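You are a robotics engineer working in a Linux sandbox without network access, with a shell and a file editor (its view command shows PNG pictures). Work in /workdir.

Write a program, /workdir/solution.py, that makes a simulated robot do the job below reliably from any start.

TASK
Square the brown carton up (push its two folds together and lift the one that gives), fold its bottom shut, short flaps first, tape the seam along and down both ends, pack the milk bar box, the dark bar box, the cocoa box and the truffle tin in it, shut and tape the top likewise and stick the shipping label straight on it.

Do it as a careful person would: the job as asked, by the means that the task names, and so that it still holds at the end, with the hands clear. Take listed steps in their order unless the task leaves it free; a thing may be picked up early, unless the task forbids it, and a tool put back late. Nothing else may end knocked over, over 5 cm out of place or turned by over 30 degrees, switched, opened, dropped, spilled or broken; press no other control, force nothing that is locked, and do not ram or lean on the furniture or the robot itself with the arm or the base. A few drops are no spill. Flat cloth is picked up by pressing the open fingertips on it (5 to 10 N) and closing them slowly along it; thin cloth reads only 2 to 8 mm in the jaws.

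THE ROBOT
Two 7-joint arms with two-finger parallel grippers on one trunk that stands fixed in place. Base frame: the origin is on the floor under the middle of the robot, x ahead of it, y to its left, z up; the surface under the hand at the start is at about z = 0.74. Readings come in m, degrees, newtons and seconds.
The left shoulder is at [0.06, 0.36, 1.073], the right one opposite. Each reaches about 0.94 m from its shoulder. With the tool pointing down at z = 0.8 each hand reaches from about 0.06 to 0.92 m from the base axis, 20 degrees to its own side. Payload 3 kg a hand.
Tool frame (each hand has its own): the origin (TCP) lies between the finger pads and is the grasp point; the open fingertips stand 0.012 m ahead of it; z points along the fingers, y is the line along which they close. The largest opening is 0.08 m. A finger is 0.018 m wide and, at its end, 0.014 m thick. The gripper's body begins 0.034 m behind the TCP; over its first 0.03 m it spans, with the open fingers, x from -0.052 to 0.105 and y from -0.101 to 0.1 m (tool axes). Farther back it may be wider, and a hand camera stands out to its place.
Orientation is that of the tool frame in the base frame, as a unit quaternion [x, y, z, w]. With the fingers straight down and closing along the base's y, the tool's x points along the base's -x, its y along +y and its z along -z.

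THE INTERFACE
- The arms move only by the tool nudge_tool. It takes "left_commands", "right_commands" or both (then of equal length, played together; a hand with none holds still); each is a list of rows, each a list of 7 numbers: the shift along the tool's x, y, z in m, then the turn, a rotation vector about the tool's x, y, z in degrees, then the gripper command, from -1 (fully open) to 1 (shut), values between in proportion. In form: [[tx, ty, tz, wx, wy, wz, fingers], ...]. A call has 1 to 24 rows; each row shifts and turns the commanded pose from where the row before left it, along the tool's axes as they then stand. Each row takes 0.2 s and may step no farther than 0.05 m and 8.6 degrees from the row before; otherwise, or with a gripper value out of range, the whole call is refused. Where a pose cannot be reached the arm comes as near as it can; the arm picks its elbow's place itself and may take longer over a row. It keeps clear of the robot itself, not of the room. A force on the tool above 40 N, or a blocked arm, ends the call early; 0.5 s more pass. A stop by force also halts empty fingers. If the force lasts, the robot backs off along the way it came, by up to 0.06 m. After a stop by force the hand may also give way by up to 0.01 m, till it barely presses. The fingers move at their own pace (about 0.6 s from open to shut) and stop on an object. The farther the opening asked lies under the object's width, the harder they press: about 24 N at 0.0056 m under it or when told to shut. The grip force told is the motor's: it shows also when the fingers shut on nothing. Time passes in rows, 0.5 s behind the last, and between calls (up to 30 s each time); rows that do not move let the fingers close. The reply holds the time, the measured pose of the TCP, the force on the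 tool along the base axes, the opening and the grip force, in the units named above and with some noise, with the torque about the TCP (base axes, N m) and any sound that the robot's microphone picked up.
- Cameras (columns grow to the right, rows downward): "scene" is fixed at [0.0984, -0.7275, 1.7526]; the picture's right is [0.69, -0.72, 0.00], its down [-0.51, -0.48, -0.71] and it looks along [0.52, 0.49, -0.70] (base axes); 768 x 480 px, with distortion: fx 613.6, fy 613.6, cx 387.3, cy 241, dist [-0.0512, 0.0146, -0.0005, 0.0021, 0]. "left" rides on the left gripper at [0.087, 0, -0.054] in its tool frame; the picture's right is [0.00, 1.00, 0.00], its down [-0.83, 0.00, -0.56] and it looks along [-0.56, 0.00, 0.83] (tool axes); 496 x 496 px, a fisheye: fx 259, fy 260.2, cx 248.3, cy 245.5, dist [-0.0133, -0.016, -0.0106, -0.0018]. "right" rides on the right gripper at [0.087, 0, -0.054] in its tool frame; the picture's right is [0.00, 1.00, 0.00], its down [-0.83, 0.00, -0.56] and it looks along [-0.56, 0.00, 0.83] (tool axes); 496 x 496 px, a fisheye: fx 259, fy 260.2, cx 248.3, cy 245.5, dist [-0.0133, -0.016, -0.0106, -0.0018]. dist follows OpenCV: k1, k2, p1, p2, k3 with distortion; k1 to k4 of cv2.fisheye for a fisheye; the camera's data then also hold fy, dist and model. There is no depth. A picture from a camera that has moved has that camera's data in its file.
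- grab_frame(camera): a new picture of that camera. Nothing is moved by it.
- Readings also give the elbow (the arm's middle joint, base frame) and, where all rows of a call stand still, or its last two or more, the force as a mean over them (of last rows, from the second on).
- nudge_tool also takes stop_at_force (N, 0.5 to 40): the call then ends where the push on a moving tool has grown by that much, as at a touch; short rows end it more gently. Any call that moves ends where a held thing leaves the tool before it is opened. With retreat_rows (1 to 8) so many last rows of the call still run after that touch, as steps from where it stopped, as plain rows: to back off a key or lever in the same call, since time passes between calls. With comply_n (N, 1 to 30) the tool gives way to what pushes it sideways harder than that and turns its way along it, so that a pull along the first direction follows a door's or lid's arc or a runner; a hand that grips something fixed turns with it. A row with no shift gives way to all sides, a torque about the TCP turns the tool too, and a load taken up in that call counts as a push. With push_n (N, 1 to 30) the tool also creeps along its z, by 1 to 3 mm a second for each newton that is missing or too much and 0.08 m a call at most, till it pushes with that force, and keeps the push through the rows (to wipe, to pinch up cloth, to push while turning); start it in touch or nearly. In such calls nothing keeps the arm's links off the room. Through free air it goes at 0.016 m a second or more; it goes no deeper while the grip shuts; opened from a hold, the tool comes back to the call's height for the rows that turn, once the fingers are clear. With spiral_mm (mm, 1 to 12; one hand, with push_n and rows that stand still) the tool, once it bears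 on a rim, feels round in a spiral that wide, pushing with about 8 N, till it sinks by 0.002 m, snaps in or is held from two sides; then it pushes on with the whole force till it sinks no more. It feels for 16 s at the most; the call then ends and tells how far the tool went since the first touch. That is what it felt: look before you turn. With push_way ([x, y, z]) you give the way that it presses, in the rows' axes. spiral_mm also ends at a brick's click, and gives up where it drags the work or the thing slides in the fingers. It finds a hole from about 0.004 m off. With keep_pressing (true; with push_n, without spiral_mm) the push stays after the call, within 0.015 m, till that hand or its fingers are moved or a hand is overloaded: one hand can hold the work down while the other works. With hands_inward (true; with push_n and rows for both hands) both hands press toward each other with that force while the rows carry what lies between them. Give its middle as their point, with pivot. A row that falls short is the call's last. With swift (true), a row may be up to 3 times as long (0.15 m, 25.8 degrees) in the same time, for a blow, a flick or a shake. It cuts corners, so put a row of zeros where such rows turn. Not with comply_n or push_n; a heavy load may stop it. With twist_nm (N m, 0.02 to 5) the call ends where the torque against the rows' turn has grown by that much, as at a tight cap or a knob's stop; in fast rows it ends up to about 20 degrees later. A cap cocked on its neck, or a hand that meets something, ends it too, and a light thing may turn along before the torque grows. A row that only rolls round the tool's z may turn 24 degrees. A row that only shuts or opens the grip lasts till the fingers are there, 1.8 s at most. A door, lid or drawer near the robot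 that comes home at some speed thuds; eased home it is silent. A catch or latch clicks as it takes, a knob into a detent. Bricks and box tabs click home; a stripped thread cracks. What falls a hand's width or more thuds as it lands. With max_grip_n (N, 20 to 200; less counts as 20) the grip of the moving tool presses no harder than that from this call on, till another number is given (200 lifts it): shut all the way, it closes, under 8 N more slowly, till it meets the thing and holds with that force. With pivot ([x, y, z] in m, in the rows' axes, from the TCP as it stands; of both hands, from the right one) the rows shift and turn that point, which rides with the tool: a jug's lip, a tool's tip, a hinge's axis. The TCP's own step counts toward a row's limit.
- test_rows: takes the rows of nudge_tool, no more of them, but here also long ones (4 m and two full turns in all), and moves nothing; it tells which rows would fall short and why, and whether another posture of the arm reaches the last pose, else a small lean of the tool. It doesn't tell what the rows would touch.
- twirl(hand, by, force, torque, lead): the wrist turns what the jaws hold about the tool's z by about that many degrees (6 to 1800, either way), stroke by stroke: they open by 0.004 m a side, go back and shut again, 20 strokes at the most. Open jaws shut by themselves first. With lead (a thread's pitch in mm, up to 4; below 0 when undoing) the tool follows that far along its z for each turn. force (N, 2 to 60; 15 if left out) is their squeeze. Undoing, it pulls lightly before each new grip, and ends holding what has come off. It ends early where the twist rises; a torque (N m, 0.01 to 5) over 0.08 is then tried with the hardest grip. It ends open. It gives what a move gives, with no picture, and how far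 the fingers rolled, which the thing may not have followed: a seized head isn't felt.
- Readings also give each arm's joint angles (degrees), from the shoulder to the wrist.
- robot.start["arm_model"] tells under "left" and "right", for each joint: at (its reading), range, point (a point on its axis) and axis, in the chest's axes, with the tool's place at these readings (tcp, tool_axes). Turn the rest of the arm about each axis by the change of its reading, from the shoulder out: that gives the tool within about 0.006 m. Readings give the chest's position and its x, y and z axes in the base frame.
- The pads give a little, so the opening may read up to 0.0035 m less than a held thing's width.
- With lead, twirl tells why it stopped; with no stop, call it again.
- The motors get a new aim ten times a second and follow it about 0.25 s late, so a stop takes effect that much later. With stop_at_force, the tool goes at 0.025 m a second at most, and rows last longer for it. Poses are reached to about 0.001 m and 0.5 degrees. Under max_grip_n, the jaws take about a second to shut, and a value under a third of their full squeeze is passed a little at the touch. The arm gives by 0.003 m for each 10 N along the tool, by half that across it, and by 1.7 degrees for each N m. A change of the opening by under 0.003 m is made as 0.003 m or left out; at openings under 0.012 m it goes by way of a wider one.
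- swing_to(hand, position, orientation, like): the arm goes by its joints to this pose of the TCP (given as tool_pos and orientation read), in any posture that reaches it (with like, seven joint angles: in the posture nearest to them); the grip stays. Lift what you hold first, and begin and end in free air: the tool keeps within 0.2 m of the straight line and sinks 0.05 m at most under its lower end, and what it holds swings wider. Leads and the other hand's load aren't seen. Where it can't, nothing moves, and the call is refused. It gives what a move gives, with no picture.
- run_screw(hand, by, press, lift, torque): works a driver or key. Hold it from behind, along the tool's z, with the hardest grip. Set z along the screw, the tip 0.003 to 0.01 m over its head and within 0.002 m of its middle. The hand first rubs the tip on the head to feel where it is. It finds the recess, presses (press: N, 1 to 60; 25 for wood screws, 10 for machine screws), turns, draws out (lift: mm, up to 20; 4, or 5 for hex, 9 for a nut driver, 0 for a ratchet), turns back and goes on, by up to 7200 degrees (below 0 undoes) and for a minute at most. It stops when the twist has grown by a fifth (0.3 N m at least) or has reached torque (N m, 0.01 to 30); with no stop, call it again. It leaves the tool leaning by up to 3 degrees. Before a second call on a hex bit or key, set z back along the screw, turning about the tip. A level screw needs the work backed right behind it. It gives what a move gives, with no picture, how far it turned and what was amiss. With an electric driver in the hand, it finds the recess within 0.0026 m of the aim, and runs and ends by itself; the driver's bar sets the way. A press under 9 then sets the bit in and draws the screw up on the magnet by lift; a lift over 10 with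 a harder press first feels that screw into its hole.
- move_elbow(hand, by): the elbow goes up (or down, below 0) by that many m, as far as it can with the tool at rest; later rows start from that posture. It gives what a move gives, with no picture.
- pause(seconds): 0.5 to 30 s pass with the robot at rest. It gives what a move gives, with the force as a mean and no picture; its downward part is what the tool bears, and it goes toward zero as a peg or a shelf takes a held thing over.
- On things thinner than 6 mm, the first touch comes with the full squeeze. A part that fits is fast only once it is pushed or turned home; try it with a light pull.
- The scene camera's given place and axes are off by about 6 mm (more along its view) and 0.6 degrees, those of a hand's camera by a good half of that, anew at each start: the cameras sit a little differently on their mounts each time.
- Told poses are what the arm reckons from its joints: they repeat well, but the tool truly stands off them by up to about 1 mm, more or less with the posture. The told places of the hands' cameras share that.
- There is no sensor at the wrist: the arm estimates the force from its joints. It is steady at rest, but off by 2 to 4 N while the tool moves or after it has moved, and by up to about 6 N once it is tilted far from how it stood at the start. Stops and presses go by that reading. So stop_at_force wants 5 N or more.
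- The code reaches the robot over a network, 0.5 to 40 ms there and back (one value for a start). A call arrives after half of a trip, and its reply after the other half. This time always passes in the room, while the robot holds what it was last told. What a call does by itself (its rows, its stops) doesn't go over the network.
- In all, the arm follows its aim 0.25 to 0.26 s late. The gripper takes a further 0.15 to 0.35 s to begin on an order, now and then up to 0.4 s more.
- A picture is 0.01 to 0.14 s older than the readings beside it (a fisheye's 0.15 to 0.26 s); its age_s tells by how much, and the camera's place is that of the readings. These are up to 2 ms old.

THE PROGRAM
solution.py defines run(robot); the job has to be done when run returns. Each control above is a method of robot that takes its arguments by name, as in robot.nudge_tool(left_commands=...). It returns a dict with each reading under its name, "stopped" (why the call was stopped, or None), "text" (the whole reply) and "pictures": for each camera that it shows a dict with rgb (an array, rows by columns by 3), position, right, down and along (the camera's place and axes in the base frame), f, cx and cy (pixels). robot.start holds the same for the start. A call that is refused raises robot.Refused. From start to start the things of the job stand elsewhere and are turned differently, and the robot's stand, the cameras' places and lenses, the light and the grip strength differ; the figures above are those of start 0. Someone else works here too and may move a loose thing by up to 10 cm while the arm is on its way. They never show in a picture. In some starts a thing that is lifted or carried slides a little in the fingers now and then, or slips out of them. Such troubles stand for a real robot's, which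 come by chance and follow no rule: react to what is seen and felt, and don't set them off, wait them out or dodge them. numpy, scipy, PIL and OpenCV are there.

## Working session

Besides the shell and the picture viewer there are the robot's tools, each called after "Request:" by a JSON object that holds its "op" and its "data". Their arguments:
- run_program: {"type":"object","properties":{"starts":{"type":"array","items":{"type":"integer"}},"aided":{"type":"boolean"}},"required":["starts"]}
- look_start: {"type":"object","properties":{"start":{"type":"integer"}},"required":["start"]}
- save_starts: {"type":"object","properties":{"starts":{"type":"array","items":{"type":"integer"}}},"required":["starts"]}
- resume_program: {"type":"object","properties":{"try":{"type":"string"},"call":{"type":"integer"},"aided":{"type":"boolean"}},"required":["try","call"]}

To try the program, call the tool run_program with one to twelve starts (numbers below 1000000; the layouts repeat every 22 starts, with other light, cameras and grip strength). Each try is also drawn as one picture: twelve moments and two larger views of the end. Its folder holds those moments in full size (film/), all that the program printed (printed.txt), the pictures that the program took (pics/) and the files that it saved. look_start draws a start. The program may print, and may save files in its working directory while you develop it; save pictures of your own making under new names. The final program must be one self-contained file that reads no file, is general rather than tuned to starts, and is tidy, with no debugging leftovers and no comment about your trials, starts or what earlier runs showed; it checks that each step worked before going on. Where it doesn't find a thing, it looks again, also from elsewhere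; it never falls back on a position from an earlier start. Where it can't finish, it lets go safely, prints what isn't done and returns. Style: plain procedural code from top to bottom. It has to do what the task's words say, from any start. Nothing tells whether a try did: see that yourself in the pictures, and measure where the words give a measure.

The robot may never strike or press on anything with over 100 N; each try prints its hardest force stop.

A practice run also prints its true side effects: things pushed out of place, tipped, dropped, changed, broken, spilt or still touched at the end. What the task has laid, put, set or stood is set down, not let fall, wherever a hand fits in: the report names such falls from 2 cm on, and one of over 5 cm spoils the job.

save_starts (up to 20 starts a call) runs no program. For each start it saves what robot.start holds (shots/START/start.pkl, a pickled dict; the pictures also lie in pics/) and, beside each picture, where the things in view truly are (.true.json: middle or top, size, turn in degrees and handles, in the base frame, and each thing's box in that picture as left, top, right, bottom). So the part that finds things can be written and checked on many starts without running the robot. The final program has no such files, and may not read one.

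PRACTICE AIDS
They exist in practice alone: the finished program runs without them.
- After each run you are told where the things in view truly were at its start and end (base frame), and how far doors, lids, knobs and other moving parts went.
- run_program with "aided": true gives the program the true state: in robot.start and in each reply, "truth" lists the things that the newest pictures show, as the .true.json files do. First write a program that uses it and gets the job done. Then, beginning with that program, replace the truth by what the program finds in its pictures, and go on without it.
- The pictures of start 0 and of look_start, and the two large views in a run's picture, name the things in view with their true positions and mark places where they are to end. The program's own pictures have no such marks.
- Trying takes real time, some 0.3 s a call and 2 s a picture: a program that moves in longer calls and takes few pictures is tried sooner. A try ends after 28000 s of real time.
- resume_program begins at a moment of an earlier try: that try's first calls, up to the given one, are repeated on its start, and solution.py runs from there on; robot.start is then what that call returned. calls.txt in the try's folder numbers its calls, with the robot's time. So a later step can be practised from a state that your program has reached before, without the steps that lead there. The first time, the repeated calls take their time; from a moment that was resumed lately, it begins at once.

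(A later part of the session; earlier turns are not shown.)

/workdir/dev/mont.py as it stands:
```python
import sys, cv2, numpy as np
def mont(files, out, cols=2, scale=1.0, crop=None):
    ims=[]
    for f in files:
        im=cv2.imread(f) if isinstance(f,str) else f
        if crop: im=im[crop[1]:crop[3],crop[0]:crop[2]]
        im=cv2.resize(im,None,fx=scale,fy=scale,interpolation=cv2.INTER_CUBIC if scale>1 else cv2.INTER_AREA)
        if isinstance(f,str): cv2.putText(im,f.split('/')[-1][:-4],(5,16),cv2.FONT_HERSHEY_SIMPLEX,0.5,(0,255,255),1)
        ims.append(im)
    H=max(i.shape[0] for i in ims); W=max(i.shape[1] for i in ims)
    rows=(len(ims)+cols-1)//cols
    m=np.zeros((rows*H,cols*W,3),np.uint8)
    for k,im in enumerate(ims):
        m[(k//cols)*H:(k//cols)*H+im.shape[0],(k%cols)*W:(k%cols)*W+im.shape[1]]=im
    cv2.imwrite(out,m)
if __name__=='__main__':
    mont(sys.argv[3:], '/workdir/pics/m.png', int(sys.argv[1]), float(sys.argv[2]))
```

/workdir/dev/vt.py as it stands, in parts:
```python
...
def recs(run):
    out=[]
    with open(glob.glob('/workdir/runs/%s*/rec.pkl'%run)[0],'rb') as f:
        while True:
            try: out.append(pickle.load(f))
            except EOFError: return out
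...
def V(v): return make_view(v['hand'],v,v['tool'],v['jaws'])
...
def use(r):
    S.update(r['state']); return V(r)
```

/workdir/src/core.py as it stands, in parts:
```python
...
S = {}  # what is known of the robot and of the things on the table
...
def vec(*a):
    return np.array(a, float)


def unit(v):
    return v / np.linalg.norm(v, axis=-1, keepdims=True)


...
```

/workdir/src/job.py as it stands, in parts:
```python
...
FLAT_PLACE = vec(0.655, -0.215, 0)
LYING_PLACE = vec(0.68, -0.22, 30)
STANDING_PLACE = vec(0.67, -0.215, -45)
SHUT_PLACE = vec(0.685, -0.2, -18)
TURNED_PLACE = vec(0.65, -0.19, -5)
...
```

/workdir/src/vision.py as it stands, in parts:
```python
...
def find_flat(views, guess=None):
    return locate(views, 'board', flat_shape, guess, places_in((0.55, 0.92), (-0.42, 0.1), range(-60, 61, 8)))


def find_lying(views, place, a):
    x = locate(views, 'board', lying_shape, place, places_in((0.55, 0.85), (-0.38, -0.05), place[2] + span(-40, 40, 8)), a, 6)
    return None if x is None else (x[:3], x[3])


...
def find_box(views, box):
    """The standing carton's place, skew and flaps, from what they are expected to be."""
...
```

```bash
cd /workdir; sed -n 440,860p src/job.py
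```

```text
            z, x = -side * cos(tilt) * Y - sin(tilt) * Z, side * sin(tilt) * Y - cos(tilt) * Z
            edge = 0.009 * np.sign(tilt)
            tip = vec(0, side * (0.0785 - press), edge - 0.008) + edge * x
            pair.append(on(frame, (tip - 0.012 * z, axes(z, np.cross(z, x)))))
        return pair

    wide = clamp(0, -0.03, 0)
    S['jaws'].update(left=0.08, right=0.08)
    for hand, pose, like in zip(HANDS, wide, ((18, 60, 13, 66, 61, 68, -119), (-9, 22, 2, 128, 89, 61, -147))):
        travel(hand, shifted(backed(pose, 0.02), 0.2 * Z), like=like)
    go_both(wide)
    go_both(clamp(0, lift=0), step=0.004)
    log('clamp', dev('left'), dev('right'))  # DEV
    go_both(clamp(0), step=0.005)
    go_both(*[clamp(angle) for angle in span(0, 180, 4.5)])
    go_both(*[clamp(180, tilt=tilt) for tilt in span(-10, -25, 2)])
    go_both(clamp(180, lift=0.001, tilt=-25), step=0.004)
    go_both(clamp(180, -0.02, 0.001, -25), step=0.005)
    go_both([backed(S['aim'][hand], 0.04) for hand in HANDS])
    S['ceiling'] = 0.2
    look_at_box(place=TURNED_PLACE, floored=True, flaps=vec(0, 0, 0, 0))


def open_top():
    """Bring the carton to where the left hand can fill it and bend its top flaps outward."""
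    def pair(angle, out=0.0):
        return [flap_push(side, angle, lean, 0.055, out, -1) for side, lean in ((-X, 22), (X, 0))]

    pinch_long_flaps()
    slide_by_flaps(PACK_PLACE, S['box']['a'])
    splay_long_flaps(vec(62, 80))
    look_at_box()
    approach(pair(0, 0.012), 0.05)
    go_both(pair(0, 0.012), step=0.02)
    go_both(*[pair(angle) for angle in span(0, -90, 6)])
    go_both(*[pair(angle) for angle in span(-90, -30, 10)])
    look_at_box(flaps=np.r_[-44, -44, S['box']['flaps'][2:]])


# ---------------------------------------------------------------- the goods

GOOD_TINTS = {'milk bar box': 'green', 'dark bar box': 'blue', 'cocoa box': 'orange', 'truffle tin': 'red'}
GOODS = tuple(GOOD_TINTS)
# How each is packed: the grasp's pitch and place on it, then its place, droop and roll in the carton.
PACKING = {'milk bar box': (29, -0.021, 0.034, vec(0.061, -0.016, 0.0072), 13, 18),
           'dark bar box': (29, -0.021, 0.034, vec(-0.061, -0.016, 0.0072), 13, -18),
           'cocoa box': (34, -0.031, 0.034, vec(0, -0.011, 0.0036), 24, 0),
           'truffle tin': (20, 0.0, 0.031, vec(0, -0.007, 0.0396), 0, 0)}


def half_size(name):
    return vec(0.0285, 0.0285, 0.0185) if 'tin' in name else vec(0.045, 0.026, 0.018)


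def block(low, high, pitch=0.012):
    """Points all over the faces of a block."""
    grid = np.stack(np.meshgrid(*[span(a, b, pitch) for a, b in zip(low, high)]), -1).reshape(-1, 3)
    return grid[((grid == low) | (grid == high)).any(1)]


def hand_points(opening):
    parts = [block((-0.02, -0.101, -0.1), (0.02, 0.101, -0.034), 0.02), block((-0.052, -0.016, -0.078), (-0.028, 0.016, -0.042)),
             block((0.069, -0.013, -0.082), (0.105, 0.013, -0.048)), block((-0.045, -0.045, -0.2), (0.045, 0.045, -0.107), 0.03)]
    for z in span(-0.034, 0.012, 0.008):
        out = opening / 2 + np.interp(z, [-0.02, -0.006, 0.012], [0.026, 0.017, 0.014])
        parts.append([(x, side * y, z) for x in (-0.01, 0.01) for y in (opening / 2, out) for side in (1, -1)])
    return np.vstack(parts)


def clearance(points, solids):
    """The least distance of the points from the solids, each a frame with half sizes."""
    least = 1.0
    for (p, R), half in solids:
        over = np.abs((points - p) @ R) - half
        least = min(least, (np.linalg.norm(np.maximum(over, 0), axis=1) + np.minimum(over.max(1), 0)).min())
    return least


def solids_near(name, goods, carton):
    """What the hand has to keep clear of at a good: the other goods, the feeder and the open carton."""
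    solids = [(upright(place, TABLE + 0.018), half_size(other)) for other, place in goods.items() if other != name]
    label = upright(S['label'])
    solids += [(shifted(label, label[1] @ vec(0.026, 0, 0.0375)), vec(0.06, 0.06, 0.0375)),
               (shifted(label, 0.07 * Z), vec(0.06, 0.04, 0.008))]
    if carton is not None:
        frame = upright(carton)
        solids += [(shifted(frame, 0.053 * Z), vec(0.114, 0.079, 0.053)),
                   (shifted(frame, 0.138 * Z), vec(0.112, 0.116, 0.034)), (shifted(frame, 0.13 * Z), vec(0.168, 0.076, 0.03))]
    return solids


def grasp_on(pitch, along, height, roll=0, yaw=0):
    return on((np.zeros(3), rot(Z, yaw)), (vec(along, 0, height), rot(X, roll) @ rot(Y, -pitch) @ np.diag([1.0, -1, -1])))


def grasp_yaws(name):
    return range(0, 360, 20 if 'tin' in name else 180)


def packing_grasps(name):
    return [grasp_on(*PACKING[name][:3], yaw=yaw) for yaw in grasp_yaws(name)]


def moving_grasps(name):
    return [grasp_on(pitch, along, height, roll, yaw) for height, roll in ((0.027, 0), (0.034, 0), (0.034, 9), (0.034, -9))
            for pitch in (0, 25) for along in ((0,) if 'tin' in name else (0, -0.02, 0.02)) for yaw in grasp_yaws(name)]


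def grasp_room(name, pose, solids):
    points = hand_points(2 * half_size(name)[1] + 0.016) @ pose[1].T + pose[0]
    return clearance(np.vstack([points, points + 0.04 * Z, points + 0.09 * Z]), solids)


def best_grasp(name, place, grasps, solids, margin=0.0):
    """The grasp with the most room and the least twist of the wrist that the left arm reaches, or None."""
    poses = [on(upright(place), grasp) for grasp in grasps]
    rooms = [min(grasp_room(name, pose, solids), 0.012) for pose in poses]
    for i in sorted(range(len(grasps)), key=lambda i: (-rooms[i], abs(natural('left', poses[i])[6] + 30) // 50)):
        if rooms[i] > 0.003 + margin and all(posture('left', shifted(poses[i], up * Z), 1 + 30 * margin) is not None for up in (0, 0.22)):
            return grasps[i]
    return None


def outline(name, place):
    half = half_size(name)
    frame = upright(place)
    return block((-half[0], -half[1], 0.017), (half[0], half[1], 0.019)) @ frame[1].T + frame[0]


def lies_well(name, goods, margin=0.0):
    """Is this good out of the way of the work on the carton, and can it be taken for packing?"""
    return (outline(name, goods[name])[:, 1].min() > 2 * margin
            and best_grasp(name, goods[name], packing_grasps(name), solids_near(name, goods, PACK_PLACE), margin) is not None)


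def obstacles(name, carton):
    """What a good has to keep clear of: the carton, flat while its place is None, and all that the hand has to."""
    flat = [(on(upright(S['flat']), (vec(0, -0.075, 0.018), np.eye(3))), vec(0.127, 0.185, 0.02))] if carton is None else []
    return solids_near(name, S['goods'], carton) + flat


def fits(name, place, solids, gap):
    points, (front, left) = outline(name, place), S['edges']
    return points[:, 0].min() > front + 0.01 and points[:, 1].max() < left - 0.01 and clearance(points, solids) > gap


def free_place(name, grasp, carton):
    """The nearest place where this good, held by this grasp, can be set down and lies well."""
    goods, (front, left) = S['goods'], S['edges']
    solids = obstacles(name, carton)
    others = [other for other in goods if other != name and lies_well(other, goods)]
    places = [vec(x, y, goods[name][2] + yaw) for x in span(front + 0.04, 0.86, 0.025) for y in span(0.06, left - 0.04, 0.025)
              for yaw in range(-150, 181, 30)]
    for place in sorted(places, key=lambda p: np.linalg.norm(p[:2] - goods[name][:2]) + 4e-4 * abs(p[2] - goods[name][2])):
        after = {**goods, name: place}
        if (fits(name, place, solids, 0.02) and grasp_room(name, on(upright(place), grasp), solids) > 0.005
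                and lies_well(name, after, 0.007) and best_grasp(name, place, [grasp], solids) is not None
                and all(lies_well(other, after) for other in others)):
            return place
    return None


def slide_out(name, carton):
    """Drag a good that the jaws cannot get round, under the fingertips, to where they can."""
    start, solids = S['goods'][name], obstacles(name, carton)
    gap = min(0.006, clearance(outline(name, start), solids) - 0.001)
    points = hand_points(0.02)
    presses = [grasp_on(0, 0, 0.048, yaw=yaw) for yaw in (90, 270)]
    for far in span(0.03, 0.12, 0.015):
        for bearing in range(0, 360, 20):
            way = [start + k * vec(cos(bearing), sin(bearing), 0) for k in span(0, far, 0.015)]
            if not all(fits(name, place, solids, gap) for place in way[1:]):
                continue
            if grasp_room_at_best(name, way[-1], solids) < 0.01:
                continue
            for press in presses:
                poses = [on(upright(place), press) for place in way]
                if (all(clearance(points @ R.T + p, solids) > 0.003 for p, R in poses)
                        and all(posture('left', pose) is not None for pose in (poses[0], poses[-1]))):
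                    log('slide', name, start, '->', way[-1])  # DEV
                    S['jaws']['left'] = 0.02
                    travel('left', at_height(poses[0], TABLE + S['ceiling'] + 0.06))
                    go_one('left', shifted(poses[0], 0.015 * Z), step=0.03)
                    if not go_one('left', shifted(poses[0], -0.008 * Z), touch=6):
                        height = S['at']['left'][0][2] - 0.003
                        go_one('left', at_height(poses[0], height), at_height(poses[-1], height), step=0.008)
                    S['goods'][name] = way[-1]
                    rise('left')
                    look_at_goods()
                    return True
    return False


def grasp_room_at_best(name, place, solids):
    grasp = best_grasp(name, place, moving_grasps(name), solids)
    return 0 if grasp is None else grasp_room(name, on(upright(place), grasp), solids)


def take_good(name, grasp):
    """Take a good off the table; False if it is not where it was, or is not caught."""
    width = 2 * half_size(name)[1]
    pose = on(upright(S['goods'][name]), grasp)
    S['jaws']['left'] = width + 0.016
    travel('left', at_height(pose, TABLE + S['ceiling'] + 0.06))
    go_one('left', shifted(pose, 0.04 * Z), step=0.03)
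    seen = find_good([picture('left')], name, S['goods'][name])
    if near(seen, S['goods'][name], 0.008, 6):
        pose = on(upright(seen), grasp)
        if go_one('left', shifted(pose, 0.03 * Z), pose, touch=8):
            set_jaws(left=0)
            if abs(reading('left', 'finger_gap') - width) < 0.004:
                return True
            set_jaws(left=width + 0.016)
    rise('left')
    return False


def move_good(name, carton=None):
    """Set a good down where it lies well; False if there is no way to do so now."""
    grasp = best_grasp(name, S['goods'][name], moving_grasps(name), obstacles(name, carton))
    place = None if grasp is None else free_place(name, grasp, carton)
    log('move', name, S['goods'][name], '->', place)  # DEV
    if place is None:
        return False
    if take_good(name, grasp):
        pose = on(upright(place), grasp)
        rise('left')
        travel('left', at_height(pose, S['aim']['left'][0][2]))
        go_one('left', shifted(pose, 0.012 * Z), step=0.03)
        go_one('left', shifted(pose, -0.001 * Z), touch=8)
        set_jaws(left=2 * half_size(name)[1] + 0.014)
        S['goods'][name] = place
        rise('left')
    look_at_goods()
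    return True


def look_at_goods():
    def find(views):
        for name in unseen[:]:
            place = find_good(views, name, S['goods'].get(name))
            if place is not None:
                S['goods'][name] = place
                unseen.remove(name)
        return None if unseen else True

    unseen = [name for name in GOODS if name not in S['packed']]
    peer('left', 'one of the goods', [(0.71, 0.12), (0.73, 0.28), (0.8, 0.02), (0.62, 0.05)], find)


def make_room():
    """Move the goods that lie where the carton is worked on, or too near to be taken beside it."""
    for _ in range(10):
        astray = [name for name in GOODS if not lies_well(name, S['goods'])]
        if not any(move_good(name) for name in astray) and not any(slide_out(name, None) for name in astray):
            break
    log('astray', astray)  # DEV
    if S['gun'][1] > -0.575:
        take_gun()
        lay_gun(vec(S['gun'][0], -0.63, 0))


def packing_pose(name, raised):
    """The hand's pose with the good at its place in the carton; raised, it is nearer the middle and more upright."""
    pitch, along, height, spot, droop, roll = PACKING[name]
    lowest = half_size(name)[0] * sin(droop) + half_size(name)[1] * abs(sin(roll)) * cos(droop)
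    spot = spot * vec(np.interp(raised, [0.01, 0.04, 0.15], [1, 0.9, 0.6]), 1, 1) + (lowest + raised - 0.0522) * Z
    R = rot(Z, -90) @ rot(Y, np.interp(raised, [0.06, 0.15], [droop, 5])) @ rot(X, np.interp(raised, [0.04, 0.15], [roll, max(roll, 3)]))
    return on(on(box_frame(), (spot, R)), grasp_on(pitch, along, height))


def pack(name):
    for _ in range(5):
        look_at_goods()
        grasp = best_grasp(name, S['goods'][name], packing_grasps(name), solids_near(name, S['goods'], S['box']['place']))
        if grasp is None:
            if not move_good(name, S['box']['place']) and not slide_out(name, S['box']['place']):
                break
        elif take_good(name, grasp):
            rise('left')
            above = at_height(packing_pose(name, 0.15), TABLE + 0.235)
            travel('left', (vec(0.62, 0.1, TABLE + 0.3), above[1]))
            go_one('left', above)
            go_one('left', packing_pose(name, 0.06), packing_pose(name, 0.04), packing_pose(name, 0.01), step=0.02)
            ok = go_one('left', packing_pose(name, -0.001), touch=6)
            picture('left'); log('placed', name, ok, dev('left'), TRUTH[name]['centre'], TRUTH[name]['tilt'], tflaps())  # DEV
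            set_jaws(left=2 * half_size(name)[1] + 0.01)
            go_one('left', packing_pose(name, 0.04), packing_pose(name, 0.06), above, step=0.03)
            del S['goods'][name]
            S['packed'].append(name)
            picture('left'); log('   ', TRUTH[name]['centre'], TRUTH[name]['tilt'])  # DEV
            look_at_box()
            return
    raise Trouble('the %s could not be packed' % name)


# ---------------------------------------------------------------- the label

def label_pinch(frame, along, up, pitch):
    """The left hand's pose at the near end of the label, whose frame is given, pitched down toward it."""
    return on(frame, (vec(along, 0, up), axes(vec(cos(pitch), 0, -sin(pitch)), vec(sin(pitch), 0, cos(pitch)))))


def look_at_label():
    S['label'] = peer('left', 'the label', [(0.82, 0.1), (0.82, 0.25), (0.8, -0.02)], lambda views: find_label(views, S['label']))


def take_label():
    """Pinch the end that hangs over the feeder and peel the label off."""
    look_at_label()
    frame = upright(S['label'], TABLE + 0.075)
    S['jaws']['left'] = 0.03
    travel('left', label_pinch(frame, -0.13, 0.2, 40), like=(45, 25, -35, 118, -25, 0, -45))
    go_one('left', label_pinch(frame, -0.09, 0.007, 40))
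    settle('left')
    go_one('left', label_pinch(frame, -0.051, 0.007, 40), step=0.01)
    S['jaws']['left'] = 0.018
    go_one('left', label_pinch(frame, -0.041, 0.02, 40), step=0.002)
    set_jaws(left=0)
    go_one('left', label_pinch(frame, -0.036, 0.067, 40), label_pinch(frame, -0.03, 0.12, 40), step=0.005)
    go_one('left', label_pinch(frame, -0.06, 0.17, 40))


def stick_label():
    """Lay the label along the left long flap, pin its far end, let go of the near one and press all of it on."""
    def dab(along, height, lean=0):
        R = rot(Y, lean) @ axes(-Z, -Y)
        return on(frame, (vec(along, 0, height + 0.009 * sin(lean)) - 0.012 * R[:, 2], R))

    take_label()
    frame = on(box_frame(), (vec(0, 0.036, 0.0528), np.eye(3)))
    go_one('left', label_pinch(frame, -0.011, 0.13, 40))
    settle('left')
    go_one('left', *[label_pinch(frame, *way) for way in ((-0.011, 0.08, 40), (-0.028, 0.06, 45), (-0.039, 0.033, 50))], step=0.005)
    S['jaws']['right'] = 0.04
    travel('right', shifted(dab(0.05, 0.1, 10), -0.2 * frame[1][:, 1]))
    go_one('right', dab(0.06, 0.05, 12), dab(0.04, 0.01, 12), step=0.03)
    go_one('right', dab(0.04, -0.005, 12), step=0.003)
    set_jaws(left=0.02)
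    go_one('left', label_pinch(frame, -0.055, 0.033, 50), step=0.004)
    go_one('left', label_pinch(frame, -0.09, 0.04, 50), step=0.004)
    go_one('left', shifted(label_pinch(frame, -0.1, 0.06, 50), 0.2 * frame[1][:, 1]))
    stand_by('left')
    go_one('right', dab(0.04, 0.008, 12), dab(0.03, 0.03))
    for along in span(0.028, -0.046, 0.019):
        go_one('right', dab(along, 0.012), dab(along, -0.005), dab(along, -0.005), dab(along, 0.012), step=0.004)
    look_at_box()
    log(TRUTH['shipping label']['centre'], TRUTH['shipping label']['yaw'], TRUTH['shipping label']['foot_top_z'])  # DEV


# ---------------------------------------------------------------- the job

def survey():
    """Each hand looks round from above its side of the table, to check its camera and to find the things."""
    go(**{hand: [at_height(S['aim'][hand], 1.08)] for hand in HANDS})
    views = {hand: [] for hand in HANDS}
    for hand, side, point in (('right', -1, vec(0.62, -0.42, 1.13)), ('left', 1, vec(0.62, 0.12, 1.13))):
        for bearing, tilt in ((0, 12), (60, 30), (-60, 30), (0, 42)):
            travel(hand, camera_pose(point, side * bearing, tilt, 0))
            views[hand].append(picture(hand))
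        calibrate(views[hand], [])
    S['flat'], S['gun'] = find_flat(views['right'] + views['left']), find_gun(views['right'])
    S['goods'] = {name: find_good(views['left'], name) for name in GOODS}
    flat = 'board', flat_shape, S['flat']
    calibrate(views['right'], [flat, ('red', gun_shape, S['gun'])])
    calibrate(views['left'], [flat] + [(GOOD_TINTS[name], good_shape(name), S['goods'][name]) for name in GOODS])
    S['edges'], S['label'] = find_edges(views['left']), find_label(views['left'])
    if S['flat'] is None:
        look_at_flat()
    if S['gun'] is None:
        look_at_gun()
    if S['label'] is None:
        look_at_label()
    look_at_goods()
    S['gun_home'] = S['gun']


def pop_open():
    open_flat(place_flat(), 0.0165)


def square_up():
    place, a = watch('the opened carton', upright(LYING_PLACE)[0] + vec(0, -0.05, 0.05), lambda views: find_lying(views, LYING_PLACE, 41))
    stand_up(place, a)
    look_at_box()


def square():
    set_square()
    look_at_box()


def bring_back():
    pinch_long_flaps()
    slide_by_flaps(SHUT_PLACE, S['box']['a'], -S['box']['flaps'][2:])
    release_flaps()
    look_at_box()


STEPS = [survey, make_room, pop_open, square_up, square, fold_short_flaps, fold_long_flaps, tape_seam, turn_over, open_top,
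         *[(lambda name=name: pack(name)) for name in GOODS], fold_short_flaps, bring_back, fold_long_flaps, tape_seam, stick_label]


def run(robot):
    S.update(robot=robot, at={}, heard='', ceiling=0.08, chest=vec(*robot.start['chest position']), jaws=dict(left=0.08, right=0.08))
    S.update(packed=[], mounts={hand: (np.zeros(3), np.eye(3)) for hand in HANDS})
    S['model'] = {hand: {key: np.array(value) for key, value in (robot.start.get('arm_model') or MODEL)[hand].items()} for hand in HANDS}
    note(robot.start)
    S['aim'] = dict(S['at'])
    dev_run(STEPS)
```

```bash
cd /workdir; cat src/devlog.py src/devrun.py src/devvision.py src/mk.py src/dry.py; cat dev/vt.py; cat /tmp/t12.py; ls runs | tail -12; nproc; df -h /workdir | tail -1
```

```text
np.set_printoptions(precision=3, suppress=True, linewidth=170)
TRUTH = {}


def log_reply(r):
    for t in r.get('truth', []) or []:
        TRUTH[t['name']] = dict(t, t=S['reply']['time_s'])
    S['calls'] = S.get('calls', 0) + 1
    for l in r['text'].split('\n'):
        if 'out of reach' in l or l.startswith('stopped') or ('heard' in l and 'rip' not in l):
            print('   #%d >> %s' % (S['calls'] - 1, l[:150]))
    for h in HANDS:
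        if h + '_joint angles' in r and 'model' in S:
            q = np.array(r[h + '_joint angles']); rg = S['model'][h]['range']
            m = np.minimum(q - rg[:, 0], rg[:, 1] - q)
            key = (h, int(np.argmin(m)), S.get('phase'))
            if m.min() < 6 and key not in S.setdefault('warned', set()):
                S['warned'].add(key); print('   #%d LIMIT' % (S['calls'] - 1), h, np.round(q).astype(int).tolist())


def log(*a):
    print('#%d' % (S['calls'] - 1), *a)


def tflaps():
    t = S['reply']['time_s']
    sh = lambda n: ''.join('K' if w == 'back' else w[0].upper() for w in n.split()[2:4])
    return ' '.join('%s=%.0f' % (sh(n), v['now']) for n, v in sorted(TRUTH.items()) if 'now' in v and t - v['t'] < 3 and 'KW' != sh(n) != 'RW')


def dev(h, R=np.eye(3)):
    p, Q = S['aim'][h]
    return 'dp%s dr%s F%s g%.1f/%.0f' % (np.round(R.T @ (S['at'][h][0] - p) * 1000, 1), np.round(R.T @ Q @ turn_between(Q, S['at'][h][1]), 1), np.round(R.T @ reading(h, 'force')).astype(int), reading(h, 'finger_gap') * 1e3, reading(h, 'finger_force'))


def dev_run(steps):
    import pickle, traceback
    first = 0
    if RESUME:
        first, state = pickle.loads(RESUME)
        S.update(state['S']); TRUTH.update(state['T'])
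    for i, step in enumerate(steps):
        if i < first or i >= LAST:
            continue
        S['phase'] = i
        keep = {k: v for k, v in S.items() if k not in ('robot', 'reply', 'at', 'model', 'warned')}
        pickle.dump((i, {'S': keep, 'T': TRUTH}), open('state%02d.pkl' % i, 'wb'))
        log('=== step', i, step.__name__, 't=%.0f' % S['reply']['time_s'])
        try:
            step()
        except Trouble:
            print(traceback.format_exc()[-700:])
            picture('scene'); picture('left'); picture('right'); log(tflaps(), reading('left', 'joint angles'), reading('right', 'joint angles'))
            return
    keep = {k: v for k, v in S.items() if k not in ('robot', 'reply', 'at', 'model', 'warned')}
    pickle.dump((min(LAST, len(steps)), {'S': keep, 'T': TRUTH}), open('state%02d.pkl' % min(LAST, len(steps)), 'wb'))


def keep_shot(hand, shot):
    import pickle
    meta = {k: v for k, v in shot.items() if k != 'rgb'}
    with open('rec.pkl', 'ab') as fh:
        pickle.dump(dict(meta, rgb=shot['rgb'], hand=hand, tool=S['at'][hand], jaws=float(reading(hand, 'finger_gap')), truth=dict(TRUTH), t=S['reply']['time_s'],
                         call=S['calls'] - 1, phase=S.get('phase'), state={k: v for k, v in S.items() if k in ('box', 'goods', 'gun', 'label', 'flat', 'edges', 'mounts', 'at')}), fh)


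def true_place(f, a):
    T = TRUTH
    if f == 'find_flat':
        l, k = vec(*T['brown carton left wall']['centre']), vec(*T['brown carton back wall']['centre'])
        d = unit((l - k)[:2])
        return vec(*(k[:2] + d * 0.1499), math.degrees(math.atan2(-d[0], d[1])))
    if f == 'find_box':
        t, k = T['brown carton'], T['brown carton back wall']
        return vec(*((vec(*t['centre']) + vec(*k['centre'])) / 2)[:2], t['yaw'])
    t = T[{'find_lying': 'brown carton', 'find_gun': 'red tape gun', 'find_label': 'shipping label'}.get(f) or a[1]]
    return vec(*t['centre'][:2], t['yaw'] + 90 * (f in ('find_lying', 'find_label')))


def checked(f):
    def g(*a):
        r = f(*a)
        n = f.__name__
        name = a[1][:5] if n == 'find_good' else n[5:]
        if r is None:
            log(name, 'NOT SEEN q%.2f' % S['support'])
            return r
        x = r['place'] if n == 'find_box' else r[0] if n == 'find_lying' else r
        more = ' a%.0f %s' % (r['a'], r['flaps'].round().astype(int)) if n == 'find_box' else ' a%.0f' % r[1] if n == 'find_lying' else ''
        try:
            e = (x - true_place(n, a)) * vec(1e3, 1e3, 1)
            e[2] = 0 if 'truf' in name else (e[2] + 90) % 180 - 90
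            if n == 'find_box':
                w = ['right top', 'left top', 'back top', 'front top'] if r['floored'] else ['left bottom', 'right bottom', 'back bottom', 'front bottom']
                more += ' true a%.0f %s' % (180 - TRUTH['brown carton back wall']['now'], [round(TRUTH.get('brown carton %s flap' % k, {}).get('now', 999)) for k in w])
        except KeyError:
            e = np.zeros(3)
        if n != 'find_good' or np.abs(e).max() > 3.5 or S['support'] < 0.65:
            log('%s (%.3f %.3f %.0f) e(%.1f %.1f %.1f) q%.2f%s' % (name, *x, *e, S['support'], more))
        return r
    return g


find_flat, find_lying, find_box, find_good, find_gun, find_label = map(checked, (find_flat, find_lying, find_box, find_good, find_gun, find_label))
"""mk.py truth|vision [last] [run step] [extra.py] : build solution.py"""
import sys,glob,pickle
a=sys.argv[1:]
extra=[x for x in a if x.endswith('.py')]; a=[x for x in a if not x.endswith('.py')]
last=int(a[1]) if len(a)>1 else 99
res=b''
if len(a)>3:
    f=glob.glob('/workdir/runs/%s*/**/state%02d.pkl'%(a[2],int(a[3])),recursive=True)[0]; res=open(f,'rb').read()
    print('resume',f.split('/')[3],'call',pickle.loads(res)[1]['S']['calls']-1)
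m=pickle.load(open('/workdir/shots/11/start.pkl','rb'))['arm_model']
src=lambda n:open('/workdir/src/'+n).read()
s=src('core.py')+src('devlog.py')+src('vision.py')+src('job.py')+src('devvision.py')+src('devrun.py')+''.join(src(x) for x in extra)+'\nLAST = %d\nRESUME = %r\nMODEL = %r\n'%(last,res,m)
open('/workdir/solution.py','w').write(s)
compile(s,'s','exec')
"""kinematic dry run of solution.py"""
import sys,pickle,os,numpy as np,runpy,time
sys.path.insert(0,'/workdir/dev')
import kin,lay
from scipy.spatial.transform import Rotation as Rot
os.makedirs('/tmp/dry',exist_ok=True); os.chdir('/tmp/dry')
G={}; exec(compile(open('/workdir/solution.py').read(),'solution.py','exec'),G)
s=int(sys.argv[1]); st=pickle.load(open('/workdir/shots/%d/start.pkl'%s,'rb')); T=lay.truth(s)
T.setdefault('red tape gun',dict(name='red tape gun',centre=[0.78,-0.6,0.769],yaw=0))
T.setdefault('brown carton',dict(name='brown carton',centre=[0.72,-0.2,0.769],yaw=-90))
class R:
    class Refused(Exception): pass
    def __init__(s):
        s.q={h:np.array(st[h+'_joint angles']) for h in('left','right')}; s.p={h:(np.array(st[h+'_tool_pos']),Rot.from_quat(st[h+'_orientation']).as_matrix()) for h in s.q}
        s.g={h:0.08 for h in s.q}; s.t=0; s.start=dict(s.rep(),**{k:st[k] for k in('arm_model','chest position')},truth=list(T.values())); s.n=0
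    def rep(s,text='heard: rip snap'):
        r=dict(stopped=None,text='heard: rip',time_s=s.t)
        for h in s.q: r.update({h+'_tool_pos':s.p[h][0].tolist(),h+'_orientation':Rot.from_matrix(s.p[h][1]).as_quat().tolist(),h+'_force':[0,0,0],h+'_wrist_torque':[0,0,0],h+'_finger_gap':s.g[h],h+'_finger_force':0,h+'_joint angles':s.q[h].tolist()})
        return r
    def nudge_tool(s,**k):
        for h in s.q:
            for r in k.get(h+'_commands',[]):
                assert np.linalg.norm(r[:3])<=0.05 and np.linalg.norm(r[3:6])<=8.6
                p,Q=s.p[h]; s.p[h]=(p+Q@r[:3],Q@Rot.from_rotvec(np.radians(r[3:6])).as_matrix()); s.t+=0.2
                q,e=kin.ik(h,*s.p[h],s.q[h],it=30,margin=1); 
                if e>0.002: 
                    f=sys._getframe(1); n=[]
                    while f and len(n)<6: n.append('%s:%d'%(f.f_code.co_name,f.f_lineno)); f=f.f_back
                    n=[x for x in n if x.split(':')[0] not in('call','go','go_one','go_both')][:2]
                    if (h,n)!=getattr(s,'lastw',0): print('   !! short',h,'%.3f'%e,n,np.round(s.p[h][0],3),np.round(q).astype(int).tolist())
                    s.lastw=(h,n)
                s.q[h]=q; g=(1-r[6])*0.04
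                if g==0:
                    names=[];f=sys._getframe(1)
                    while f: names.append(f.f_code.co_name); loc=f.f_locals if f.f_code.co_name=='take_good' else None; g=loc['width'] if loc else g; f=f.f_back
                    g=g or (0.022 if 'take_gun' in names else 0.0032)
                s.g[h]=g
        return s.rep()
    def swing_to(s,hand,position,orientation,like): s.q[hand]=np.array(like); return s.rep()
    def pause(s,seconds): return s.rep()
    def grab_frame(s,camera): return dict(stopped=None,text='',pictures={camera:None})
flats=[0]
def ff(v,g=None):
    flats[0]+=1; t=T['brown carton']
    return np.array([*t['centre'][:2],t['yaw']+90]) if flats[0]<3 else G['FLAT_PLACE']
tp=lambda n,d=0:np.array([*T[n]['centre'][:2],T[n]['yaw']+d])
G.update(find_flat=ff,find_lying=lambda v,p,a:(p,a),find_box=lambda v,g:g,picture=lambda h:None,calibrate=lambda *a:None,
  find_good=lambda v,n,g=None: tp(n) if g is None else g, find_gun=lambda v,g=None: tp('red tape gun') if g is None else g, find_label=lambda v,g=None:tp('shipping label',90))
G['find_edges']=lambda v:EDG.get(s,(0.54,0.36))
EDG={8:(0.53,0.27),14:(0.53,0.33),2:(0.588,0.42)}
if len(sys.argv)>2: G['log']=lambda *a: print(*a) if a[0] in('move','slide','astray') else None
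t=time.time(); G['run'](R()); print('cpu %.1f'%(time.time()-t))
"""vision test harness"""
import sys,pickle,glob,time,numpy as np,cv2
sys.path.insert(0,'/workdir/dev')
import mont
src=lambda n:open('/workdir/src/'+n).read()
G=globals(); exec(compile(src('core.py')+src('vision.py')+src('job.py'),'v','exec'),G)
from scipy.ndimage import map_coordinates
np.set_printoptions(precision=3,suppress=True,linewidth=170)
log=lambda *a:None
def recs(run):
    out=[]
    with open(glob.glob('/workdir/runs/%s*/rec.pkl'%run)[0],'rb') as f:
        while True:
            try: out.append(pickle.load(f))
            except EOFError: return out
def reset(): S['mounts']={h:(np.zeros(3),np.eye(3)) for h in HANDS}
reset()
def V(v): return make_view(v['hand'],v,v['tool'],v['jaws'])
def show(view,solids,tint,k=3,size=None,reach=3):
    px=project(view,np.vstack(solids)); c=((px.min(0)+px.max(0))/2); r=(size or (px.max(0)-px.min(0)).max()/2+14)
    k=400/(2*r); M=np.array([[k,0,200-k*c[0]],[0,k,200-k*c[1]]])
    im=np.clip(view['rgb']*120,0,255).astype(np.uint8)[:,:,::-1].copy()
    im[view['free']==0]//=2
    im=cv2.warpAffine(im,M,(400,400),flags=cv2.INTER_CUBIC)
    mix,n,t,tot=match_edges(view,tint,solids,reach); at=project(view,mix@np.vstack(solids))
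    for s in solids:
        l=s[rim(view,s)]; l=(l[:,None]+(np.roll(l,-1,0)-l)[:,None]*np.linspace(0,0.8,5)[:,None]).reshape(-1,3)
        cv2.polylines(im,[np.round((project(view,l)@M[:,:2].T+M[:,2])*16).astype(np.int32)],True,(255,255,0),1,cv2.LINE_AA,4)
    for p in t@M[:,:2].T+M[:,2]: cv2.circle(im,tuple(np.round(p*16).astype(int).tolist()),20,(255,0,255),-1,cv2.LINE_AA,4)
    return im
def out(ims,cols=3): mont.mont(ims,'/workdir/pics/m.png',cols)

def tfl(T,floored):
    n=['right top','left top','back top','front top'] if floored else ['left bottom','right bottom','back bottom','front bottom']
    return np.array([T.get('brown carton %s flap'%x,{}).get('now',np.nan) for x in n])

def use(r):
    S.update(r['state']); return V(r)
exec(open('/workdir/dev/vt.py').read())
R=recs(sys.argv[1]); print([(r['call'],r['hand'][0],r['phase'],round(r['jaws']*1e3)) for r in R if r['phase'] in (7,10,11,12,13,17,18)])
sel=[int(x) for x in sys.argv[2].split(',')] if len(sys.argv)>2 else []
if sel: out([cv2.resize(r['rgb'][:,:,::-1],(372,372),interpolation=cv2.INTER_AREA) for r in R if r['call'] in sel],4)
066_start6
066_start8
067_start0
067_start1
067_start16
067_start2
067_start5
067_start8
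068_start0
068_start14
068_start2
068_start8
2
/dev/vda        252G  2.8G   79G   4% /
```

```bash
cd /workdir; cp -r src /tmp/src_068; cat > /tmp/t20.py <<'EOF'
exec(open('/workdir/dev/vt.py').read())
for run in ('068_start8','068_start0','068_start2'):
    R=recs(run)
    for i in range(len(R)-1):
        a,b=R[i],R[i+1]
        if a['hand']=='left' and b['hand']=='right' and a['phase'] in (2,3,8) and abs(a['jaws']-0.08)<0.002:
            views=[use(a),V(b)]
            res=[]
            t=time.time()
            find_flat(views,FLAT_PLACE); res.append('flat %.2f'%S['support'])
            r=find_lying(views,LYING_PLACE,41); res.append('lying %.2f'%S['support'])
            r=find_box(views,{'place':STANDING_PLACE,'a':50,'floored':False,'flaps':vec(0,0,0,0)}); res.append('stand %.2f'%S['support'])
            if a['phase']==8:
                r=find_box(views,{'place':SHUT_PLACE,'a':90,'floored':False,'flaps':vec(90,90,90,90)}); res.append('unturned %.2f'%S['support'])
                r=find_box(views,{'place':TURNED_PLACE,'a':90,'floored':True,'flaps':vec(0,0,0,0)}); res.append('turned %.2f'%S['support'])
            print(run,a['call'],a['phase'],res,'%.1fs'%(time.time()-t))
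EOF
python3 /tmp/t20.py
```

```text
068_start8 69 2 ['flat 0.80', 'lying 0.97', 'stand 0.29'] 2.2s
068_start8 83 2 ['flat 0.81', 'lying 0.95', 'stand 0.27'] 2.1s
068_start8 97 2 ['flat 0.82', 'lying 0.95', 'stand 0.20'] 2.1s
068_start8 111 2 ['flat 0.83', 'lying 0.96', 'stand 0.20'] 2.0s
068_start8 130 3 ['flat 0.42', 'lying 0.93', 'stand 0.16'] 2.0s
068_start8 147 3 ['flat 0.14', 'lying 0.13', 'stand 0.90'] 0.8s
068_start8 296 8 ['flat 0.28', 'lying 0.35', 'stand 0.24', 'unturned 0.78', 'turned 0.88'] 3.1s
068_start0 64 2 ['flat 0.87', 'lying 0.95', 'stand 0.26'] 2.3s
068_start0 78 2 ['flat 0.89', 'lying 0.98', 'stand 0.34'] 2.2s
068_start0 92 2 ['flat 0.89', 'lying 0.97', 'stand 0.32'] 2.1s
068_start0 111 3 ['flat 0.40', 'lying 0.96', 'stand 0.22'] 2.0s
068_start0 127 3 ['flat 0.14', 'lying 0.11', 'stand 0.85'] 0.8s
068_start0 276 8 ['flat 0.26', 'lying 0.18', 'stand 0.36', 'unturned 0.82', 'turned 0.91'] 2.7s
068_start2 48 2 ['flat 0.88', 'lying 0.95', 'stand 0.17'] 2.0s
068_start2 62 2 ['flat 0.88', 'lying 0.93', 'stand 0.34'] 2.2s
068_start2 81 3 ['flat 0.42', 'lying 0.92', 'stand 0.19'] 1.9s
068_start2 98 3 ['flat 0.13', 'lying 0.12', 'stand 0.83'] 0.8s
068_start2 250 8 ['flat 0.26', 'lying 0.34', 'stand 0.30', 'unturned 0.85', 'turned 0.91'] 2.7s
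```

```bash
cd /workdir; cat runs/068_start8/printed.txt | cut -c1-170 | head -120; ls runs/068_start8; tail -3 runs/068_start8/calls.txt | cut -c1-200
```

```text
#0 === step 0 survey t=0
#13 mount right [ 0.1 -1.9  0.6  0.1  0.1  0.2] 2 0
#25 mount left [-0.8 -0.2 -3.6 -0.  -0.   0. ] 2 0
#25 flat (0.664 -0.249 29) e(-0.3 0.6 0.2) q0.87
#25 gun (0.736 -0.698 15) e(0.5 0.8 0.4) q0.98
#25 milk  (0.598 0.071 80) e(-0.6 -1.5 0.5) q0.53
#25 truff (0.791 -0.020 -10) e(-2.4 1.0 0.0) q0.65
#25 mount right [ 0.  -1.6  0.2  0.2  0.1  0.2] 2 2
#25 mount left [-1.6 -0.8 -3.9 -0.3  0.5  0.2] 2 5
#25 label (0.908 -0.046 -11) e(-1.7 3.9 0.2) q1.00
#29 dark  (0.807 0.121 160) e(-0.8 3.9 1.1) q0.82
#29 === step 1 make_room t=38
#29 move cocoa box [ 0.691  0.035 68.721] -> [ 0.697  0.105 98.721]
#45 dark  (0.807 0.121 160) e(-0.8 3.8 0.9) q0.80
#45 move truffle tin [ 0.793 -0.018 -1.844] -> [  0.86    0.194 -31.844]
#63 dark  (0.807 0.121 160) e(-1.0 3.8 0.9) q0.84
#63 astray []
#63 === step 2 pop_open t=92
#71 flat (0.663 -0.249 29) e(-1.5 0.8 0.2) q0.80
   #76 >> stopped in row 1 (right hand): the force on the tool changed by as much as was asked; the commanded pose now lies on the row's line, as far along as t
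#77 drag dp[ 0.6 -0.6  3.2] dr[0.  0.  0.5] F[ 2 -2  7] g79.8/0 0.0096
#85 flat (0.646 -0.214 10) e(-2.0 0.2 0.6) q0.81
   #90 >> stopped in row 1 (right hand): the force on the tool changed by as much as was asked; the commanded pose now lies on the row's line, as far along as t
#91 drag dp[ 0.2 -0.1  2.9] dr[ 0.  0. -0.] F[ 1 -1  6] g80.0/0 0.0099
#99 flat (0.646 -0.213 7) e(-2.4 -0.1 0.9) q0.82
   #104 >> stopped in row 1 (right hand): the force on the tool changed by as much as was asked; the commanded pose now lies on the row's line, as far along as t
#105 drag dp[ 1.1 -0.6  2.8] dr[0.  0.  0.2] F[1 0 6] g79.7/0 0.0098
#113 flat (0.651 -0.214 4) e(-2.6 0.7 0.9) q0.83
#124 === step 3 square_up t=196
#132 lying (0.675 -0.223 30) e(-0.2 1.5 -0.1) q0.93 a41
#135 swing right [ 0.545 -0.362  1.059] [ -3 -18  -6 155 122  46 -55] [-35 -20  24 156 124  55 -50]
#149 box (0.673 -0.228 -45) e(1.6 1.7 0.0) q0.89 a51 [0 5 3 0] true a51 [0, 0, 0, 0]
#149 === step 4 square t=239
#171 box (0.686 -0.199 -18) e(0.9 1.6 -0.3) q0.83 a89 [  1   1 -28 -26] true a88 [0, 0, -29, -29]
#171 === step 5 fold_short_flaps t=284
#181 swing right [ 0.539 -0.346  1.159] [-98  50 119 123 -41  80  -9] [  0 -17   0 126   6  66 -47]
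#186 box (0.686 -0.200 -18) e(-0.1 0.6 -0.1) q0.79 a90 [ 65  65 -29 -25] true a89 [63, 67, -29, -29]
#186 === step 6 fold_long_flaps t=317
#204 box (0.684 -0.198 -19) e(0.3 2.6 -0.5) q0.85 a88 [80 81 50 46] true a88 [88, 89, 49, 46]
#204 === step 7 tape_seam t=352
#208 gun (0.736 -0.700 15) e(1.0 -1.0 -0.4) q0.96
#210 gun grip dp[-1.1 -0.1 -1. ] dr[0.  0.2 0. ] F[ 0  0 -1] g21.9/38
#218 hold dp[-0.5 -0.9  5.7] dr[-0.3  0.1  0.2] F[-2 -2 11] g30.6/1
#222 gun off [ 0.843 -1.54   0.13 ]
#236 side hold dp[0.4 1.4 9.5] dr[-0.2  0.   0.2] F[-2  2 20] g60.5/0
   #245 LIMIT right [-4, -14, 29, 169, 146, 72, -66]
   #259 >> heard: snap
#259 cut 50.0 heard: snap 9 9 9 4 4 4 4 4 4 4 4 4 4 4 4 2 2 2
#263 swing left [0.5  0.4  1.08] [-121   36  123  135  -31   69   20] [ -5 -18   0 137   0  61  -5]
#278 box (0.685 -0.198 -19) e(-0.3 1.7 -0.7) q0.86 a88 [91 87 87 88] true a88 [90, 90, 90, 90]
#278 === step 8 turn_over t=484
#279 swing left [ 0.73  -0.064  1.064] [  -6   59   45   62   45   70 -105] [   8   53   17   59   67   80 -110]
#283 clamp dp[ 3.   3.9 -0. ] dr[-0.2  0.1  0.1] F[5 9 1] g80.0/0 dp[-1.2 -3.8  1.1] dr[ 0.1 -0.  -0. ] F[-5 -7  2] g80.0/0
#298 box (0.656 -0.189 -5) e(1.9 1.6 0.1) q0.89 a93 [2 4 5 4] true a88 [0, 0, 2, 1]
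#298 === step 9 open_top t=528
#311 swing left [ 0.493 -0.016  1.085] [-20   0  61 119   1  53  -5] [ 40   0   0 118   0  53  -4]
#317 box (0.639 -0.161 -35) e(0.4 1.0 0.1) q0.83 a93 [  2   1 -29 -35] true a88 [0, 0, -29, -39]
#325 swing left [ 0.492 -0.014  1.085] [-15  -1  56 119   2  53  -5] [ 40   0   0 119   0  53  -4]
#331 box (0.640 -0.166 -37) e(0.4 1.0 -0.4) q0.87 a93 [-45 -46 -29 -35] true a88 [-44, -43, -29, -39]
#331 === step 10 <lambda> t=584
#335 dark  (0.807 0.121 160) e(-0.9 4.0 1.1) q0.80
#348 placed milk bar box True dp[0.5 0.7 1.1] dr[-0.2 -0.8 -0.4] F[ 2 -1  3] g51.7/38 [0.673, -0.215, 0.782] 23 KB=90 KT=-29 FB=90 FT=-39 LB=90 LT=-47 LW=88 RB=90
#352     [0.676, -0.214, 0.765] 0
#360 box (0.640 -0.165 -37) e(0.6 1.1 0.6) q0.88 a93 [-45 -46 -29 -35] true a88 [-44, -43, -29, -39]
#360 === step 11 <lambda> t=624
#364 dark  (0.807 0.121 160) e(-1.0 3.9 1.1) q0.80
#364 truff (0.856 0.195 -48) e(-3.6 2.0 0.0) q0.77
#379 placed dark bar box True dp[ 1.7 -0.4  1.7] dr[ 0.  -0.1  0.3] F[0 1 2] g51.7/38 [0.586, -0.148, 0.782] 22 KB=90 KT=-29 FB=90 FT=-39 LB=90 RB=90 RT=-45
#383     [0.585, -0.145, 0.765] 0
#391 box (0.640 -0.166 -37) e(0.6 0.9 0.6) q0.89 a93 [-45 -46 -29 -35] true a88 [-44, -43, -29, -39]
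#391 === step 12 <lambda> t=674
   #406 >> stopped in row 1 (left hand): the force on the tool changed by as much as was asked; the commanded pose now lies on the row's line, as far along as th
#408 placed cocoa box False dp[0. 0. 0.] dr[0. 0. 0.] F[-1  0  1] g50.8/38 [0.627, -0.182, 0.778] 24 KB=90 KT=-29 FB=90 FT=-39 LB=90 LW=88 RB=90
#412     [0.629, -0.179, 0.762] 0
#420 box (0.640 -0.166 -37) e(0.4 0.5 0.5) q0.89 a93 [-45 -45 -30 -34] true a88 [-44, -43, -29, -39]
#420 === step 13 <lambda> t=714
#424 truff (0.855 0.195 13) e(-4.6 1.6 0.0) q0.73
   #436 >> stopped in row 1 (left hand): the force on the tool changed by as much as was asked; the commanded pose now lies on the row's line, as far along as th
#438 placed truffle tin False dp[0. 0. 0.] dr[0. 0. 0.] F[-1  1  3] g55.8/38 [0.639, -0.171, 0.798] 0 KB=90 KT=-29 FB=90 FT=-39 LB=90 LW=88 RB=90
#442     [0.639, -0.171, 0.798] 0
#450 box (0.640 -0.166 -37) e(0.9 0.7 0.7) q0.92 a92 [-45 -46 -29 -35] true a88 [-44, -43, -29, -39]
#450 === step 14 fold_short_flaps t=759
#464 box (0.641 -0.166 -39) e(0.2 0.2 -0.5) q0.86 a93 [ 67  64 -30 -36] true a88 [64, 67, -29, -40]
#464 === step 15 bring_back t=788
#480 box (0.684 -0.199 -18) e(-0.8 0.6 -0.3) q0.82 a93 [ 67  64 -30 -28] true a88 [64, 67, -29, -36]
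#480 === step 16 fold_long_flaps t=812
#499 box (0.685 -0.196 -18) e(-0.0 2.6 -0.3) q0.94 a93 [86 83 53 47] true a88 [89, 88, 50, 46]
#499 === step 17 tape_seam t=850
#503 gun (0.738 -0.697 15) e(0.6 -1.5 0.4) q0.97
#505 gun grip dp[ 0.   0.5 -0.1] dr[-0.   0.2  0.1] F[ 1 -1 -1] g21.9/38
#513 hold dp[ 0.2 -0.1  5.6] dr[-0.  -0.2 -0.3] F[-2  0 10] g30.5/0
#517 gun off [ 1.317 -0.11   1.624]
#530 side hold dp[1.4 1.7 9.2] dr[-0.1  0.   0.1] F[-5  3 17] g60.8/2
   #554 >> heard: snap
#554 cut 50.0 heard: snap 6 6 6 4 4 4 4 4 4 4 4 4 4 6 6 2 2 2
#567 swing left [ 0.538 -0.05   1.085] [-19  20  66 106 -22  59   9] [ 40   9   0 106   0  56  -4]
#573 box (0.685 -0.198 -18) e(-0.1 1.8 -0.4) q0.89 a93 [89 90 86 91] true a88 [90, 90, 90, 90]
#573 === step 18 stick_label t=977
#577 label (0.909 -0.047 -11) e(-1.2 3.3 0.1) q1.00
#610 box (0.686 -0.198 -18) e(0.0 2.1 -0.1) q0.87 a93 [88 88 86 89] true a88 [90, 90, 90, 90]
#610 [0.693, -0.168, 0.845] -108.0 [0.845, 0.845]
calls.txt
film
film.png
pics
printed.txt
rec.pkl
solution.py
state00.pkl
state01.pkl
state02.pkl
state03.pkl
state04.pkl
state05.pkl
state06.pkl
state07.pkl
state08.pkl
state09.pkl
state10.pkl
state11.pkl
state12.pkl
state13.pkl
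state14.pkl
state15.pkl
state16.pkl
state17.pkl
state18.pkl
state19.pkl
608 1057.0 s grab_frame
609 1058.0 s pause
610 1058.0 s grab_frame
```

```bash
cd /workdir; cat > /tmp/t21.py <<'EOF'
exec(open('/workdir/dev/vt.py').read())
for run in ('068_start8','068_start0','068_start2','068_start14'):
    R=recs(run)
    for i in range(len(R)-1):
        a,b=R[i],R[i+1]
        if a['hand']=='left' and b['hand']=='right' and a['phase'] in (2,) and abs(a['jaws']-0.08)<0.002:
            views=[use(a),V(b)]; T=b['truth']
            l, k = vec(*T['brown carton left wall']['centre']), vec(*T['brown carton back wall']['centre'])
            d = unit((l - k)[:2]); tr=vec(*(k[:2] + d * 0.1499), math.degrees(math.atan2(-d[0], d[1])))
            f=find_flat(views,FLAT_PLACE); q=S['support']
            r=find_lying(views,f,2); q2=S['support']
            r2=find_lying(views,LYING_PLACE,41)
            m=vec(1e3,1e3,1)
            print(run,a['call'],((f-tr)*m).round(1),'%.2f'%q,((r[0]-tr)*m).round(1),'a%.1f %.2f'%(r[1],q2),((r2[0]-tr)*m).round(1),'a%.1f'%r2[1])
EOF
python3 /tmp/t21.py
```

```text
068_start8 69 [-1.5  0.8  0.2] 0.80 [1.6 0.7 0.3] a0.2 0.97 [1.5 0.7 0.3] a0.2
068_start8 83 [-2.   0.2  0.6] 0.81 [0.8 0.7 0.1] a1.1 0.95 [0.9 0.7 0.1] a1.1
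068_start8 97 [-2.4 -0.1  0.9] 0.82 [0.3 0.4 0.3] a1.2 0.94 [0.3 0.4 0.3] a1.3
068_start8 111 [-2.6  0.7  0.9] 0.83 [0.1 1.  0.3] a1.2 0.95 [0.  1.  0.3] a1.3
068_start0 64 [-2.6  0.1  0.8] 0.87 [ 1.2  0.4 -0.4] a2.2 1.00 [ 0.8 -0.4  0.1] a2.5
068_start0 78 [-1.8  0.4  0.4] 0.89 [ 1.2  0.5 -0.5] a2.1 0.99 [ 1.1  0.5 -0.6] a2.2
068_start0 92 [-2.1 -0.   0.7] 0.89 [ 0.9  0.2 -0.3] a2.1 0.99 [ 0.9  0.2 -0.3] a2.2
068_start2 48 [-4.6 -1.3  1. ] 0.88 [-1.6  0.  -0.2] a2.8 0.96 [-1.8  0.  -0.2] a2.9
068_start2 62 [-4.   0.1  0.9] 0.88 [-1.5  0.3 -0.5] a2.8 0.94 [-1.7  0.3 -0.3] a3.1
068_start14 76 [-0.2 -1.   0.1] 0.85 [ 2.3 -1.2  0.1] a0.9 0.98 [ 2.3 -1.3  0.1] a0.9
068_start14 90 [-1.1 -1.1  0.2] 0.85 [ 1.4 -0.8 -0.3] a1.3 0.96 [ 1.4 -0.8 -0.3] a1.3
068_start14 104 [-0.9 -1.   0.2] 0.86 [ 1.2 -0.5 -0.2] a1.6 0.96 [ 1.2 -0.4 -0.3] a1.6
068_start14 118 [-1.7 -1.3  0.7] 0.85 [ 0.7 -0.6  0. ] a1.7 0.98 [ 0.7 -0.6  0. ] a1.7
068_start14 132 [-2.1 -0.8  0.8] 0.88 [ 0.5 -0.4  0.1] a1.8 0.98 [ 0.5 -0.3  0.1] a1.8
```

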